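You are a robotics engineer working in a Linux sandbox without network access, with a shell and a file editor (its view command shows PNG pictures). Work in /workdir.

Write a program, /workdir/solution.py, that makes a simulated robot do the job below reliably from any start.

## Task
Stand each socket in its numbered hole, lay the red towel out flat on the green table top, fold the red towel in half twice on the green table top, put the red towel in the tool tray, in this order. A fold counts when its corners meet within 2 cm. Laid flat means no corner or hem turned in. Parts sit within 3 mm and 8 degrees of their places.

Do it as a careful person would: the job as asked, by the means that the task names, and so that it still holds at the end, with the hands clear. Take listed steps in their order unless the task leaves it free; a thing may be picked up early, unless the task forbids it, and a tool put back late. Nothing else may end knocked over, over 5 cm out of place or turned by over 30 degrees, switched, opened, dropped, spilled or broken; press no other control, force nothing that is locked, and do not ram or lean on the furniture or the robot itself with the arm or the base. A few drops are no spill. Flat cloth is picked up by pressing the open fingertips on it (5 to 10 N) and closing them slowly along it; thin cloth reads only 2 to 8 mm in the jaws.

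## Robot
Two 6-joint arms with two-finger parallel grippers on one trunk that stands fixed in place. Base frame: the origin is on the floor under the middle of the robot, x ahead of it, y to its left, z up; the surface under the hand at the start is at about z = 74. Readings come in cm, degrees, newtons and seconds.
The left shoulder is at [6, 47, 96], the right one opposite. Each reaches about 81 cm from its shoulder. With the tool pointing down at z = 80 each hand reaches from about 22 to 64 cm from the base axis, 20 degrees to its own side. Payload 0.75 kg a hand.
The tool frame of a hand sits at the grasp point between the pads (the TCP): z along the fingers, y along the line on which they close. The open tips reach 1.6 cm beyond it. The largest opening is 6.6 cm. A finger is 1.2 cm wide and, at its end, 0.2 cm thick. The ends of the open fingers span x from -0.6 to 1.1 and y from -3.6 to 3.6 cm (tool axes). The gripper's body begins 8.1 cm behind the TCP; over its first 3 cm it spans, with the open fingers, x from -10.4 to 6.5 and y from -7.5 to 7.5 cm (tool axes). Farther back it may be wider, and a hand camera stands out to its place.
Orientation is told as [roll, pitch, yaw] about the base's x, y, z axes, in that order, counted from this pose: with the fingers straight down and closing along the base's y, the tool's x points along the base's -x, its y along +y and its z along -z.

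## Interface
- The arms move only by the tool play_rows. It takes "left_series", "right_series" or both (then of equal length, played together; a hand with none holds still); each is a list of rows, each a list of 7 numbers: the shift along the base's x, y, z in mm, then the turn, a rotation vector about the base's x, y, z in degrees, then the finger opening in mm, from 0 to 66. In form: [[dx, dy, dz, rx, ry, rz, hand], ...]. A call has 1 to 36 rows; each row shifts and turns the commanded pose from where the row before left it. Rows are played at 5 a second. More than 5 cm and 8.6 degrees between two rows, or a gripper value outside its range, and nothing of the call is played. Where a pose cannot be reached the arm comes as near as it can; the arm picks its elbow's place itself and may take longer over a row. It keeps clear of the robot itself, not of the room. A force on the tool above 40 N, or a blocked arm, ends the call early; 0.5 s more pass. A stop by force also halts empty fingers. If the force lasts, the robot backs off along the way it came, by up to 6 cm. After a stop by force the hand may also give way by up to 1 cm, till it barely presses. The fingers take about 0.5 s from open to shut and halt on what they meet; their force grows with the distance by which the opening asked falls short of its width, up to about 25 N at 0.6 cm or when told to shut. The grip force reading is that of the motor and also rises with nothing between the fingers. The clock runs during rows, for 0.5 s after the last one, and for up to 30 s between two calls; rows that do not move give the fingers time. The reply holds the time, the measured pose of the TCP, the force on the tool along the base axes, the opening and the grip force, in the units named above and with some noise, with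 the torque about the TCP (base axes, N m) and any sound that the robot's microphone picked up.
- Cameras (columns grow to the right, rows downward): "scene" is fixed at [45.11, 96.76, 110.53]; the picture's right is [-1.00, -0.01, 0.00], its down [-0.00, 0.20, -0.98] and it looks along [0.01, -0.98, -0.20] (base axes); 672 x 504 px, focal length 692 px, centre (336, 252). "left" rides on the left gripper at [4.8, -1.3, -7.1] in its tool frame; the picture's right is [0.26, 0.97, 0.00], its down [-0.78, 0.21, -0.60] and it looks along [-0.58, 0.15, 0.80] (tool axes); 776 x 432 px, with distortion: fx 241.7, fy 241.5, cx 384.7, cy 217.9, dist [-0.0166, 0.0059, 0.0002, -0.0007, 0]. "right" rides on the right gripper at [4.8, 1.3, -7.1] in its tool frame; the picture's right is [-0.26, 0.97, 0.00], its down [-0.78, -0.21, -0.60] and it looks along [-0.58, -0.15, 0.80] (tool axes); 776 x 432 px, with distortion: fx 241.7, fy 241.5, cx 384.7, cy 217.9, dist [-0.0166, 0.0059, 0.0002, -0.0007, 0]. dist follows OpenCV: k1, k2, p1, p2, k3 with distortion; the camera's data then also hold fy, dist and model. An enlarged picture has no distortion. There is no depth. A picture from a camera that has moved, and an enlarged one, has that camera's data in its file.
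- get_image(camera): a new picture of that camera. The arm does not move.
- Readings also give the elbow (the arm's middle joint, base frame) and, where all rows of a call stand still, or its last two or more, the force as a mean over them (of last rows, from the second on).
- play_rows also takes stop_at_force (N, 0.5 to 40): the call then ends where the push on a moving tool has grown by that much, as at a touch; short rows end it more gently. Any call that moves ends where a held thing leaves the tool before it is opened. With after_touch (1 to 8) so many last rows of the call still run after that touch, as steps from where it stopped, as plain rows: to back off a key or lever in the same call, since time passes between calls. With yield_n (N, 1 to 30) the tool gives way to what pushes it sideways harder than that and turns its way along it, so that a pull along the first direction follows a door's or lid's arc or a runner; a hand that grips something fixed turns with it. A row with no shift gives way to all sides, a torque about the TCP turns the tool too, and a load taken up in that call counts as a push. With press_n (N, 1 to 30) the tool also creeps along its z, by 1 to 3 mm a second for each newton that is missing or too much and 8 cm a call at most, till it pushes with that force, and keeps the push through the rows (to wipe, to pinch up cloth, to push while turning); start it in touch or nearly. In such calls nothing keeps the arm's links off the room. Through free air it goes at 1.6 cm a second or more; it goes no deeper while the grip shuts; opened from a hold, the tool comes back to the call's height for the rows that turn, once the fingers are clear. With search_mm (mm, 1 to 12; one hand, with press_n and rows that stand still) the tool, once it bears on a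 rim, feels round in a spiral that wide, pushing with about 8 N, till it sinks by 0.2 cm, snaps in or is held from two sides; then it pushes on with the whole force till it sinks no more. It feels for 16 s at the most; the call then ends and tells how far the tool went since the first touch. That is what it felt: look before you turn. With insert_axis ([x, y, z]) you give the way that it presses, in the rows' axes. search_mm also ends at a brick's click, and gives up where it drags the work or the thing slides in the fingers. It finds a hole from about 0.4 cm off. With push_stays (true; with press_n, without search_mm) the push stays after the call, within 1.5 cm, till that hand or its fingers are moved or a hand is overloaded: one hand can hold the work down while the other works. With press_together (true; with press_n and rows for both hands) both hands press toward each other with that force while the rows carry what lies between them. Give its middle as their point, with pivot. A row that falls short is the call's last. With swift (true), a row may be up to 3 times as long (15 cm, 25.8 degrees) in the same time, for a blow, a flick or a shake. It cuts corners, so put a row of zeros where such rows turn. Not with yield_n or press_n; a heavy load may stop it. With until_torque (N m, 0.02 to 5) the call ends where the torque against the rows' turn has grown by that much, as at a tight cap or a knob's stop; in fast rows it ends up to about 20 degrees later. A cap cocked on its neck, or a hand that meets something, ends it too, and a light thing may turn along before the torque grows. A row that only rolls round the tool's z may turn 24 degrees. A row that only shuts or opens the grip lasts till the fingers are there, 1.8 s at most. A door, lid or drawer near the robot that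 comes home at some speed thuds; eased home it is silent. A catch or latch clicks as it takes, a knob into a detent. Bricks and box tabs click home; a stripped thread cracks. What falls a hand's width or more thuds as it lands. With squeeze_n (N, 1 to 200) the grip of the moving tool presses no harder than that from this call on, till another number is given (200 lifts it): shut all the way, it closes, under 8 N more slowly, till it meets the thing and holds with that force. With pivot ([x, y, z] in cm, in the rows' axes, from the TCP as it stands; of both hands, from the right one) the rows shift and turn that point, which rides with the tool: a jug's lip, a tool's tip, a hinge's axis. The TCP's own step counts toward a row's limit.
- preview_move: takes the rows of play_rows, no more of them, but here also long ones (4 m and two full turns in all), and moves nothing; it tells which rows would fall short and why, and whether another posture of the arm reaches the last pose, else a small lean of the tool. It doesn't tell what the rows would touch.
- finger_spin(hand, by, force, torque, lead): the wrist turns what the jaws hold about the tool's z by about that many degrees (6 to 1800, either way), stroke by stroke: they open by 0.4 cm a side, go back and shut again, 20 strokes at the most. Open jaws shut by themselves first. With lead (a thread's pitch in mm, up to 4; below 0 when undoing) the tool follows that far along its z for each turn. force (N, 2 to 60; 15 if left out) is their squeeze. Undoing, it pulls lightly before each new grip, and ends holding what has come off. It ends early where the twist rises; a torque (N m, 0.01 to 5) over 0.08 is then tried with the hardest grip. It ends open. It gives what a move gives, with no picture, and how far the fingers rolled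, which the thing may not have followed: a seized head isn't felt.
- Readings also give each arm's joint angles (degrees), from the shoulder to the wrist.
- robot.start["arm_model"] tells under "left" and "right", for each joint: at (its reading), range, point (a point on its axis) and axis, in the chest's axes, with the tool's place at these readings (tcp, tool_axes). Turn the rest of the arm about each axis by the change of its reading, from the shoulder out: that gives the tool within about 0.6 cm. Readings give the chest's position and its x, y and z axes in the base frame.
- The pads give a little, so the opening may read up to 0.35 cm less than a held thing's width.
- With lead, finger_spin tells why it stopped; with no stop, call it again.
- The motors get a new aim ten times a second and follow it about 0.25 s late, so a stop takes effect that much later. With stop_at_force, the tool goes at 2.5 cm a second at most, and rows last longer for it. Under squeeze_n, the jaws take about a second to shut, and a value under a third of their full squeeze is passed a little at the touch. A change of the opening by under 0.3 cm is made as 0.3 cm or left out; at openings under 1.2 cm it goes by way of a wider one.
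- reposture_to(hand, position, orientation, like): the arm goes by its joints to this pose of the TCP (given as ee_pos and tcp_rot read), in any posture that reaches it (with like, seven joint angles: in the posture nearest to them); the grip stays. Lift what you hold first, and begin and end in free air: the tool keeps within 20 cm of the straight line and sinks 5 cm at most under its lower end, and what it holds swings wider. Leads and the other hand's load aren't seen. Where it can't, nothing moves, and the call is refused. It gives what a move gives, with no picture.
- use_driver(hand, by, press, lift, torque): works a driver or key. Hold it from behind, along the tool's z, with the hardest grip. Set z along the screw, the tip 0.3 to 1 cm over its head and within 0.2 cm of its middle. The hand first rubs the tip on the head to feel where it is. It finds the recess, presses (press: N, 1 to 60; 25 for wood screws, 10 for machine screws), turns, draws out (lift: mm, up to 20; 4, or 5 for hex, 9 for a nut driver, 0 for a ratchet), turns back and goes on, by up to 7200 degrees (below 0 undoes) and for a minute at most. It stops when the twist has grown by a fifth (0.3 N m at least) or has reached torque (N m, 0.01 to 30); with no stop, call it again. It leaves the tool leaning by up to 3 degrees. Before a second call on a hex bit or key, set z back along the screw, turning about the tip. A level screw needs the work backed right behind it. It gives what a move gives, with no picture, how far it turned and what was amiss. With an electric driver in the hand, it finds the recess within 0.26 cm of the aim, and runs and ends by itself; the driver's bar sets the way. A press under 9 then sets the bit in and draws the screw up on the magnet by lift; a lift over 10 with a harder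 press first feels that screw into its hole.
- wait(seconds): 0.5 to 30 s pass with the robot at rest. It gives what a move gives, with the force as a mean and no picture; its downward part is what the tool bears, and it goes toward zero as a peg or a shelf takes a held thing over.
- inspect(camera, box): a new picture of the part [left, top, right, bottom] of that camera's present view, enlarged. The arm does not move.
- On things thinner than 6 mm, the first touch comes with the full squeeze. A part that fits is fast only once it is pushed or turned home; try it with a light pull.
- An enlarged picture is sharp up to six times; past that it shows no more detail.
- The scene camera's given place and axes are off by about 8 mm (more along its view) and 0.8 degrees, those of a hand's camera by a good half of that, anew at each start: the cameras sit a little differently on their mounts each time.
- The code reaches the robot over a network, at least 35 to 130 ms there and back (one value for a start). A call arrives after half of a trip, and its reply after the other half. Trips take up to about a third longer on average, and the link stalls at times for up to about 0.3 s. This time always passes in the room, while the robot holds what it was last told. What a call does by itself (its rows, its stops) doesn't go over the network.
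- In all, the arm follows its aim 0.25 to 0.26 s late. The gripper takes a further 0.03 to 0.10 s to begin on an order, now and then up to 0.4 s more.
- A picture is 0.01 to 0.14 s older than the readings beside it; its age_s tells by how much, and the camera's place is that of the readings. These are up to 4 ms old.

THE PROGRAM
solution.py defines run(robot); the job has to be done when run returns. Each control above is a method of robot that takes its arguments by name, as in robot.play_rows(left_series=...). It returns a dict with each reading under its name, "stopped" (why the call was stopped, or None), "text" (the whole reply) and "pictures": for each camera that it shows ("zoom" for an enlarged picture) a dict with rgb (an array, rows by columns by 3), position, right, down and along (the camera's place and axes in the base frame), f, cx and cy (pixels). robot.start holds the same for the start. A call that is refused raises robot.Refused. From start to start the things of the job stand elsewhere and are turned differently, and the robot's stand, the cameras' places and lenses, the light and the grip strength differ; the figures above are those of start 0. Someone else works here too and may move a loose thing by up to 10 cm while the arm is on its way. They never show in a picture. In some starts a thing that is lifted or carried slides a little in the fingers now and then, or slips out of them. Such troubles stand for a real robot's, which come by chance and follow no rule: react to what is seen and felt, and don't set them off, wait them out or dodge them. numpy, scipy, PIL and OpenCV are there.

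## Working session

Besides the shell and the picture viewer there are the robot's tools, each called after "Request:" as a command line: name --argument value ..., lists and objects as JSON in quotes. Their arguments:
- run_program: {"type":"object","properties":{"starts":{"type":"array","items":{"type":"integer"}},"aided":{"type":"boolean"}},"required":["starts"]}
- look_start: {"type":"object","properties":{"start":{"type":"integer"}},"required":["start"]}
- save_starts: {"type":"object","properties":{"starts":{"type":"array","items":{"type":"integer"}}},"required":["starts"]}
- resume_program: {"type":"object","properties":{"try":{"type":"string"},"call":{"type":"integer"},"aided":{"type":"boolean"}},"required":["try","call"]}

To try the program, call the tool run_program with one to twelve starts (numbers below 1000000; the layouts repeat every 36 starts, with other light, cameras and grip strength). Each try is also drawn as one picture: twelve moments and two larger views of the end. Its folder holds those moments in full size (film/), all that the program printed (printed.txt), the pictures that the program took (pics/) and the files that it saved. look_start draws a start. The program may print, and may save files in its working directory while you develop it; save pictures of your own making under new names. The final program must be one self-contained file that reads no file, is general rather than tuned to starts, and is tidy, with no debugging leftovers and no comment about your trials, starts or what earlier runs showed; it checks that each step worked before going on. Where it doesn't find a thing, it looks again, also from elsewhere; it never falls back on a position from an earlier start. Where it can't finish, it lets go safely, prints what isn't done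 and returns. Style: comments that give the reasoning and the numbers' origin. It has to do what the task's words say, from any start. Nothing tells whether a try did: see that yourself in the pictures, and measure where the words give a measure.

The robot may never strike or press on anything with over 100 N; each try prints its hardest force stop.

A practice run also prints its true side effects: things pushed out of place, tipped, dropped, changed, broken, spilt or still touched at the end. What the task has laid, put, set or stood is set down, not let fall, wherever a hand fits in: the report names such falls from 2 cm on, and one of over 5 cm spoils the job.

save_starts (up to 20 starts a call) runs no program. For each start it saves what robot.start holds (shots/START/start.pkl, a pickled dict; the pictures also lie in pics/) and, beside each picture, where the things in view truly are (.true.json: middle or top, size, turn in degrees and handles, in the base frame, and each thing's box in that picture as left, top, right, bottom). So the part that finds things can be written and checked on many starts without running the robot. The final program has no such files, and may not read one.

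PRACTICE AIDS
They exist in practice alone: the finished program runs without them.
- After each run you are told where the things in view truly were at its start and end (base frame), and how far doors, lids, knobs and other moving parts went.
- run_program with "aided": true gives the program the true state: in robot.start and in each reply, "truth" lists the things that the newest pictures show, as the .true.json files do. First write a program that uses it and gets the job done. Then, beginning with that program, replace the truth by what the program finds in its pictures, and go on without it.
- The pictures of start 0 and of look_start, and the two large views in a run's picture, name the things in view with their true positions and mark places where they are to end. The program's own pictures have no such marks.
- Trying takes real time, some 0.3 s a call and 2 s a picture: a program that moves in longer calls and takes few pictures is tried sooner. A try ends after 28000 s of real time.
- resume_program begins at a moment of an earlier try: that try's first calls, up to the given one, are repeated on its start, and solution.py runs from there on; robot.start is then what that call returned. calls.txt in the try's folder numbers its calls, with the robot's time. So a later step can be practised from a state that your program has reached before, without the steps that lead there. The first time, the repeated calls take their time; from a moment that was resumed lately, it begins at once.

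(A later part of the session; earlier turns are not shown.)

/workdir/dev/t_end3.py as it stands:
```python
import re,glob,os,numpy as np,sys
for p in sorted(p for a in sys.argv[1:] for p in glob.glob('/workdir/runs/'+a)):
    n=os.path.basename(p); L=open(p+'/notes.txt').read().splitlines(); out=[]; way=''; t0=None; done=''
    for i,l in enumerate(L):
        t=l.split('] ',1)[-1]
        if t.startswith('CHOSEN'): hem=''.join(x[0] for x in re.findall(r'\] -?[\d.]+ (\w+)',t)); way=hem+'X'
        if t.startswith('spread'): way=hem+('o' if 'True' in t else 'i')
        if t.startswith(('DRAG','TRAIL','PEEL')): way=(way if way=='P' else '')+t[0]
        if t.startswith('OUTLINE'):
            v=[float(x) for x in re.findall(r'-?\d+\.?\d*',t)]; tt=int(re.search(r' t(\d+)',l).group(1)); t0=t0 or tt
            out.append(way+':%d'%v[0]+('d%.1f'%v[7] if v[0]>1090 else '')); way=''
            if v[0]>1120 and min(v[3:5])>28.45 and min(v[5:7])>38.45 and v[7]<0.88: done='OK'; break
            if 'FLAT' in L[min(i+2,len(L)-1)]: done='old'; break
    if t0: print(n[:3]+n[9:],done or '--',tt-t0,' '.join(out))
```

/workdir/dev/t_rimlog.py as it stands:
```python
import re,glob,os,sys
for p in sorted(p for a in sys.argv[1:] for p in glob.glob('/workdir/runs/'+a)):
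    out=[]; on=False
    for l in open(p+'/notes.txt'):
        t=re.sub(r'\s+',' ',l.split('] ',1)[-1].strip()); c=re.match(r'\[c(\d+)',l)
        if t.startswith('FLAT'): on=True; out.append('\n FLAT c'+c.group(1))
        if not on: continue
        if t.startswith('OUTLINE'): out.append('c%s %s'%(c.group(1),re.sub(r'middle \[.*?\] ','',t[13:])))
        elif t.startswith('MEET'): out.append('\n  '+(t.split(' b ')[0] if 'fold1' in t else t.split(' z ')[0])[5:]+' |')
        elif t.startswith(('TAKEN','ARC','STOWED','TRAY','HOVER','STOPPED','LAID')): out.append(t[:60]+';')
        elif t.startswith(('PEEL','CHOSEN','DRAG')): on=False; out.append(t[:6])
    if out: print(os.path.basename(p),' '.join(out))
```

View /workdir/v/a.jpg

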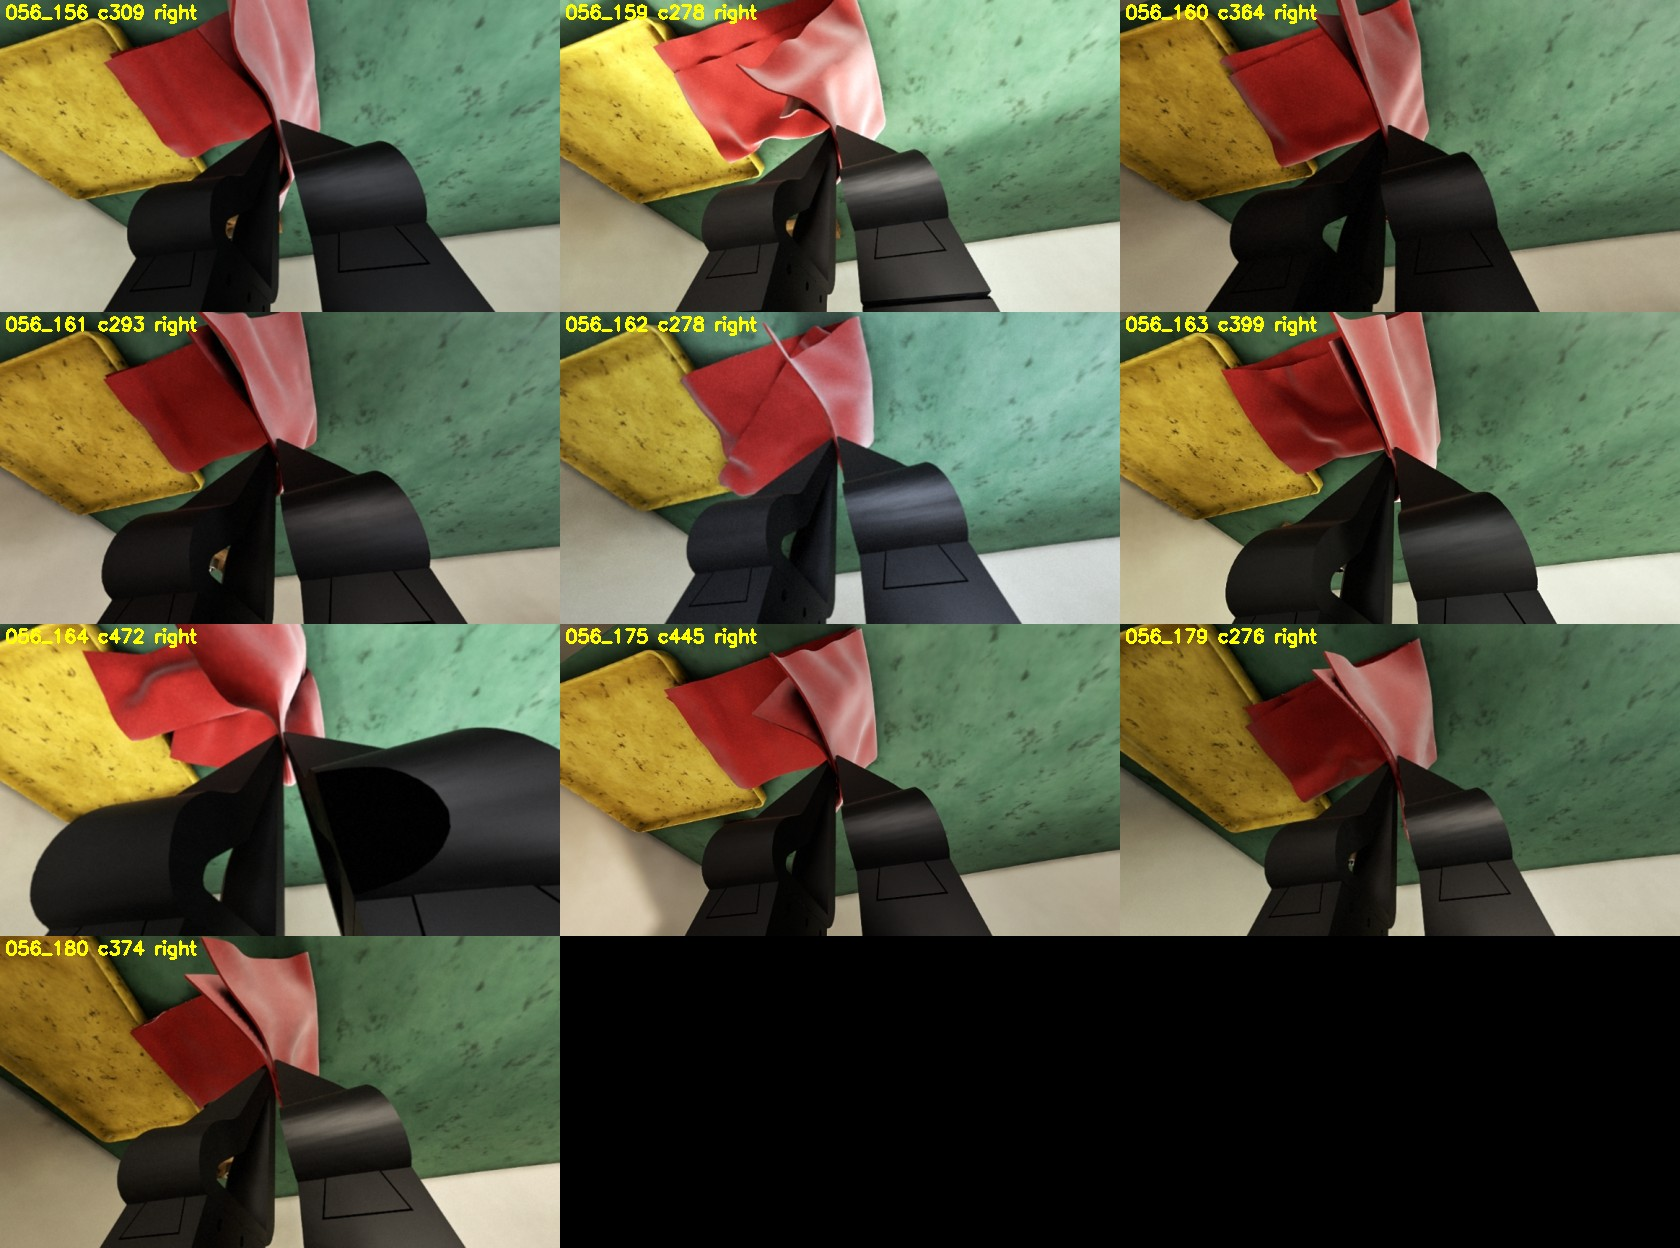

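```bash
cd /workdir/dev
for p in ../runs/042_start*/ ../runs/036_start*/; do echo -n "$(basename $p | sed s/_start/:/) "; python3 - $p <<'E'
import sys,re
out=[];f=False
for l in open(sys.argv[1]+'/notes.txt'):
    t=re.sub(r'\s+',' ',l.split('] ',1)[-1].strip())
    if t.startswith('FOLD2'): f=True; out.append('|')
    if t.startswith('STOW'): f=False
    if f and t.startswith('pinch ('): out.append('j'+re.findall(r', ([\d.]+), [\d.]+\)',t.split('[')[0])[0])
    if f and t.startswith('BITE'): out.append('b'+t.split()[1])
    if t.startswith('MEET fold2'): out.append('='+t.split(' max ')[1][:4])
print(' '.join(out)[:230])
E
done; grep -n "def lift_hems" -A95 p4_towel_042.py | sed -n 1,100p; grep -n "^TWO_HEMS\|^FOUR_HEMS" -B4 p4_towel_042.py p4_towel_050.py | cut -c1-170
```

```text
042:132 | j0.24 b2.05 =1.20
042:133 | j0.22 b1.65 =1.00
042:134 | j0.13 b1.47 =39.6 | j0.16 b1.54 =39.7 | j0.2 b2.90 =39.6 j0.29 j0.23 j0.22 j0.29 j0.27 j0.22 j0.23
042:135 | j0.23 b1.71 =1.42
042:136 
042:137 | j0.25 b1.57 =1.08
042:138 | j0.24 b3.18 =39.0 | j0.28 b1.87 =0.81
042:139 
042:140 | j0.39 b1.40 =0.72
042:141 | j0.23 b1.30 =1.60 j0.29 j1.1 j0.26 j0.26 j0.23
042:142 | j0.16 b1.28 =39.2 | j0.16 b1.78 =39.2 | j0.23 b3.26 =39.2 j0.35 j0.47 j0.27 j0.31 j0.27 j0.0 j0.31
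042:143 | j0.23 b1.69 =1.84
036:120 
036:121 | j0.22 b1.84 =1.75
036:122 | j0.22 b1.78 =1.00
036:123 | j0.2 b2.86 =39.7 | j0.24 =19.8 j0.24 j0.22 j0.28 j0.22 j0.34 j0.22
036:124 | j0.24 b1.81 =1.44
036:125 | j0.37 b1.79 =1.30
036:126 | j0.23 b1.90 =1.25
036:127 | j0.26 b1.57 =1.03
036:128 | j0.16 b1.36 =39.6 | j0.21 b3.10 =39.7 | j0.32 =25.1 j0.46 j0.37 j0.69
036:129 | j0.15 b1.26 =39.5 | j0.33 =18.9 j0.31 j0.32 j0.24 j0.23 j1.03 j0.22 j0.25 | j0.23 b1.64 =1.58
036:130 | j0.26 b1.41 =1.24
036:131 | j0.22 b1.55 =1.70
p4_towel_050.py-157-# Bites at an edge: the jaws' opening, their roll, and how far inside the edge they meet. The inner
p4_towel_050.py-158-# finger stands on the cloth, so level jaws catch the uppermost hem alone. Rolled by a little more
p4_towel_050.py-159-# than four layers are thick, the outer finger reaches the table and turns all hems up.
p4_towel_050.py-160-ONE_HEM = (4.8, 0.0, 4.0)
p4_towel_050.py:161:TWO_HEMS = ((4.2, 6 * DEG, 3.35, 9.0), (4.2, 10 * DEG, 3.35, 4.0), (3.6, 12 * DEG, 2.8, 8.0))
p4_towel_050.py:162:FOUR_HEMS = ((5.6, 6 * DEG, 4.7, 8.0), (4.2, 7 * DEG, 3.35, 9.0), (4.9, 7 * DEG, 4.05, 8.0))
```

```bash
cd /workdir/dev && a=$(grep -n "def fold_lengthwise" p4_towel_050.py | cut -d: -f1); b=$(grep -n "into the tray" p4_towel_050.py | tail -1 | cut -d: -f1); sed -n "$((a+24)),${b}p" p4_towel_050.py; grep -n "def edge_grips" -A5 p4_towel_050.py; grep -n "def hem_stays" -A16 p4_towel_050.py | head -0
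```

```text
    def right_end(self, before, forward):
        """The middle of the strip's right end, seen by the right hand while the left one holds the other."""
        rig, arm = self.rig, self.rig.right
        # The fingers leave the picture free from 3 cm behind the camera to 17 cm ahead of it.
        rig.go(arm, *arm.by_joints(reaching(arm, at_height(before - 4.5 * forward, 100), bearing(-forward), 0)), speed=20, rest=2)
        view = rig.look(arm)
        rig.go(arm, *arm.by_joints(looking(arm, (36, -40, 104))), speed=20)
        try:
            return Outline([view], (CLOTH_PLAN.points - before) @ forward > -13).side(forward)[0].mean(0)
        except Trouble:
            return None

    def hem_stays(self, arm, outward):
        """Whether a hand that has lifted an edge has left a hem behind. Cloth in the jaws narrows to
        a point at the fingertips; a layer that has stayed shows red right beside the outer finger."""
        view, (place, axes) = self.rig.look(arm), arm.pose()
        beside = [place + axes @ [x, 0, TIP] + at_height(out * outward, 0) for x in np.linspace(0, 0.8, 9) for out in (0.8, 1.0, 1.2)]
        columns, rows = view.pixels(np.array(beside)).round().astype(int).T
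        note('BAND', view.red()[rows, columns].sum() - view.green()[rows, columns].sum(), arm.opening); tw('lifted')  # dev
        return view.red()[rows, columns].sum() >= view.green()[rows, columns].sum()

    def lay_back(self, grip, place, outward):
        """Put a bitten edge back, and sweep its hem out flat with the inner finger."""
        arm = grip.arm
        note('LAY BACK')  # dev
        self.carry([grip], [[grip.holding_at(place, 1.6)]], speed=8)
        self.rig.jaws({arm: [2.0, 4.0]})
        self.rig.go(arm, *[shifted(arm.pose(), at_height(3 * outward, height)) for height in (0, 4)], speed=6)
        self.lift_off([grip])

    def lift_hems(self, arm, facing, bite):
        """Bite the middle of a side and lift it; gives the grip if all hems have come along, else lets go."""
        ends, normal = self.outline.side(facing)
        edge = ends.mean(0)
        grips = self.edge_grips(arm, edge, normal, *bite[:3])
        note('FOLD2' if arm is self.rig.left else 'STOW', bool(grips), edge, 'kind', bite[0], round(bite[1] / DEG), bite[3])  # dev
        if not grips:
            return self.peel()
        grip, = grips
        if not self.hover(grips, self.outline):
            return None
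        if not self.pinch(grips, bite[3]):
            return self.let_go(grips)
        lifted = self.carry(grips, [[grip.holding_at(arm.tip(), 2.5), grip.holding_at(edge - 3 * normal, 6.5)]], speed=7, rest=1)
        return self.lay_back(grip, edge - 1.2 * normal, normal) if not lifted or self.hem_stays(arm, normal) else grip

    def fold_crosswise(self, bite):
        """The second fold: the left hand takes both layers by the middle of the strip's left end
        and leads them over to the right end, on an arc flat enough to leave the lower half at rest."""
        arm = self.rig.left
        (near, normal), (far, forward) = [(ends.mean(0), normal) for ends, normal in map(self.outline.side, ((0, 1), (0, -1)))]
        grip = self.lift_hems(arm, normal, bite)
        if not grip:
            return None
        # The cloth slides under the inner finger by chance amounts. Drawn taut, the strip tells by
        # its other end how much of its length is in the jaws.
        drawn = self.carry([grip], [[grip.holding_at(near - 1.5 * normal, 2.2), grip.holding_at(near + 0.7 * normal, 2.0)]], speed=6)
        start, seen = arm.tip()[:2], self.right_end(far, forward)
        held = np.inf if seen is None else norm(far - near) - norm(seen - start)
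        note('BITE', held, 'tip', arm.tip(), 'seen', seen, 'was', far); tw('dragged')  # dev
        # More than one step of the weave in the jaws is a ridge, whose outer side would stay turned in.
        if not drawn or not -1 < held < 2.3:
            return self.lay_back(grip, start, normal)
        # The hand goes 1.2 past the end. That draws the lower half along a little, and the bend comes
        # out tight, with the hems level: a slack bend leaves the upper half short.
        end = seen + (1.2 - held) * unit(seen - start) - [0.2, 0]
        radius = norm(end - start) / 2
        arc = [grip.holding_at(start + share * (end - start), height) for share, height in (
            (0.08, 9), (0.25, 0.65 * radius), (0.5, 0.85 * radius), (0.75, 0.55 * radius), (0.9, 5.5), (0.97, 3.2))]
        if self.carry([grip], [arc], speed=8):
            self.carry([grip], [[grip.holding_at(end, 1.6)]], speed=4, rest=1)
        note('ARC', arm.tip(), end, np.arccos(-arm.pose()[1][2, 2]) / DEG); tw('down')  # dev
        return self.let_go([grip])

    # ------------------------------------------------------------ into the tray
275:    def edge_grips(self, arm, edge, normal, width, roll, depth):
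276-        """The best grip, if any, whose outer finger starts 0.7 off an edge and meets the other one depth inside it."""
277-        inset = width / 2 * np.cos(roll) - 0.7
278-        return self.grips_at(arm, edge - inset * normal, bearing(-normal), width, depth - inset, roll)[:1]
279-
280-    def pair(self, choices, end):
```

```bash
cd /workdir/dev && cat > t_stag.py <<'E'
import re,glob,os,numpy as np
for p in sorted(glob.glob('/workdir/runs/036_*')+glob.glob('/workdir/runs/042_*')+glob.glob('/workdir/runs/050_*')):
    L=[re.sub(r'\s+',' ',l.split('] ',1)[-1].strip()) for l in open(p+'/notes.txt')]
    n=os.path.basename(p); C=None; out=[]; st=False; flat=None
    for i,t in enumerate(L):
        if t.startswith('seen'): C=np.array(eval(t[t.index('[['):t.index(']]')+2]))
        if t.startswith('FOLD1'): flat=C
        if t.startswith('STOW') or t.startswith('PEEL'): st=False
        if t.startswith('FOLD2 True'):
            sgn=-1 if n.startswith('036') else 1
            e=np.argsort(-sgn*C[:,1])[:2]; lo,up=sorted(e,key=lambda k:-flat[k,0])
            out.append('| stag %.1f dx %.1f z %.1f %.1f'%(sgn*(C[lo,1]-C[up,1]),C[lo,0]-C[up,0],C[lo,2]-74,C[up,2]-74)); st=True
        if st and t.startswith('pinch ('): out.append('j'+re.findall(r', ([\d.]+), [\d.]+\)',t.split('[')[0])[0])
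        if st and t.startswith('BAND'): out.append('B'+t.split()[1])
        if st and t.startswith('BITE'): out.append('b'+t.split()[1])
    if out: print(n[:3],n[9:],' '.join(out)[:150])
E
python3 t_stag.py
```

```text
036 121 | stag -0.3 dx 0.6 z 0.6 0.9 j0.22 b1.84
036 122 | stag -0.4 dx 0.5 z 0.1 0.2 j0.22 b1.78
036 123 | stag -0.4 dx 0.4 z 0.1 0.1 j0.2 b2.86
036 124 | stag -0.2 dx 0.3 z 0.1 0.3 j0.24 b1.81
036 125 | stag 0.5 dx 0.4 z 0.1 0.2 j0.37 b1.79
036 126 | stag -0.1 dx 0.2 z 0.1 0.3 j0.23 b1.90
036 127 | stag 0.3 dx 0.5 z 0.1 0.2 j0.26 b1.57
036 128 | stag -0.0 dx 0.5 z 0.2 0.4 j0.16 b1.36 | stag -0.2 dx 0.2 z 0.2 0.4 j0.21 b3.10
036 129 | stag -0.4 dx 0.4 z 0.1 0.2 j0.15 b1.26 | stag 0.2 dx 0.6 z 0.1 0.3 j0.23 b1.64
036 130 | stag -0.6 dx 0.4 z 0.1 0.3 j0.26 b1.41
036 131 | stag -0.0 dx 0.2 z 0.1 0.9 j0.22 b1.55
042 132 | stag 0.2 dx 0.3 z 0.1 0.2 j0.24 b2.05 B0.00
042 133 | stag 1.1 dx 0.7 z 0.1 0.3 j0.22 b1.65 B0.00
042 134 | stag 0.9 dx 0.1 z 0.1 0.3 j0.13 b1.47 B1.00 | stag 0.6 dx -0.5 z 0.1 0.3 j0.16 b1.54 B1.00 | stag 0.6 dx -0.5 z 0.1 0.3 j0.2 b2.90 j0.29 j0.23
042 135 | stag -0.1 dx 0.9 z 0.6 0.8 j0.23 b1.71 B0.00
042 137 | stag 0.4 dx 0.7 z 0.1 0.7 j0.25 b1.57 B0.00
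042 138 | stag 0.4 dx 0.6 z 0.1 0.1 j0.24 b3.18 | stag 0.1 dx 0.0 z 0.1 0.3 j0.28 b1.87 B0.00
042 140 | stag 0.2 dx 0.2 z 0.6 0.8 j0.39 b1.40 B0.00
042 141 | stag 0.5 dx 0.4 z 0.1 0.6 j0.23 b1.30 B0.00
042 142 | stag 0.0 dx 0.4 z 0.1 0.2 j0.16 b1.28 B1.00 | stag 0.3 dx -1.4 z 0.1 0.3 j0.16 b1.78 B1.00 | stag 0.5 dx -2.9 z 0.1 0.3 j0.23 b3.26 j0.35 j0.47 j0.2
042 143 | stag 0.6 dx 0.4 z 0.1 0.3 j0.23 b1.69 B0.00
050 144 | stag 0.7 dx 0.6 z 0.5 0.6 j0.22 B-10 b3.30 | stag -0.1 dx 1.0 z 0.1 0.3 j0.3 B4 | stag -2.0 dx 0.7 z 1.4 1.7 j0.26 B-14 b1.70
050 148 | stag 0.2 dx 0.6 z 0.1 0.4 j0.21 B-12 b3.43 | stag 0.0 dx 0.7 z 0.3 0.4 j0.24 B-23 b3.25 | stag -0.1 dx 0.9 z 0.2 0.3 j0.16 B4 | stag -0.2 dx 1.0 z 0
050 150 | stag 0.4 dx 0.7 z 0.1 0.4 j0.23 B-11 b2.88 | stag -0.1 dx 1.0 z 0.4 0.5 j0.23 B-12 b3.26 | stag 0.0 dx 0.4 z 0.1 0.3 j0.26 B-12 b2.11
050 153 | stag 0.5 dx 0.3 z 0.1 0.1 j0.21 B27 | stag -0.4 dx -0.4 z 1.0 1.0 j0.24 B-12 b1.15
050 154 | stag 0.2 dx 0.0 z 0.1 0.2 j0.26 B-8 b3.38 | stag 0.1 dx 0.7 z 0.1 0.1 j0.25 B-10 b3.00 | stag 0.1 dx 0.2 z 0.1 0.1 j0.23 B-8 b1.63
050 155 | stag 0.5 dx 0.6 z 0.1 0.6 j0.21 B-8 b3.22 | stag 0.0 dx 1.9 z 0.1 0.8 j0.25 B-1 b2.98 | stag 0.0 dx 1.5 z 0.1 0.7 j0.23 B-12 b1.67
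```

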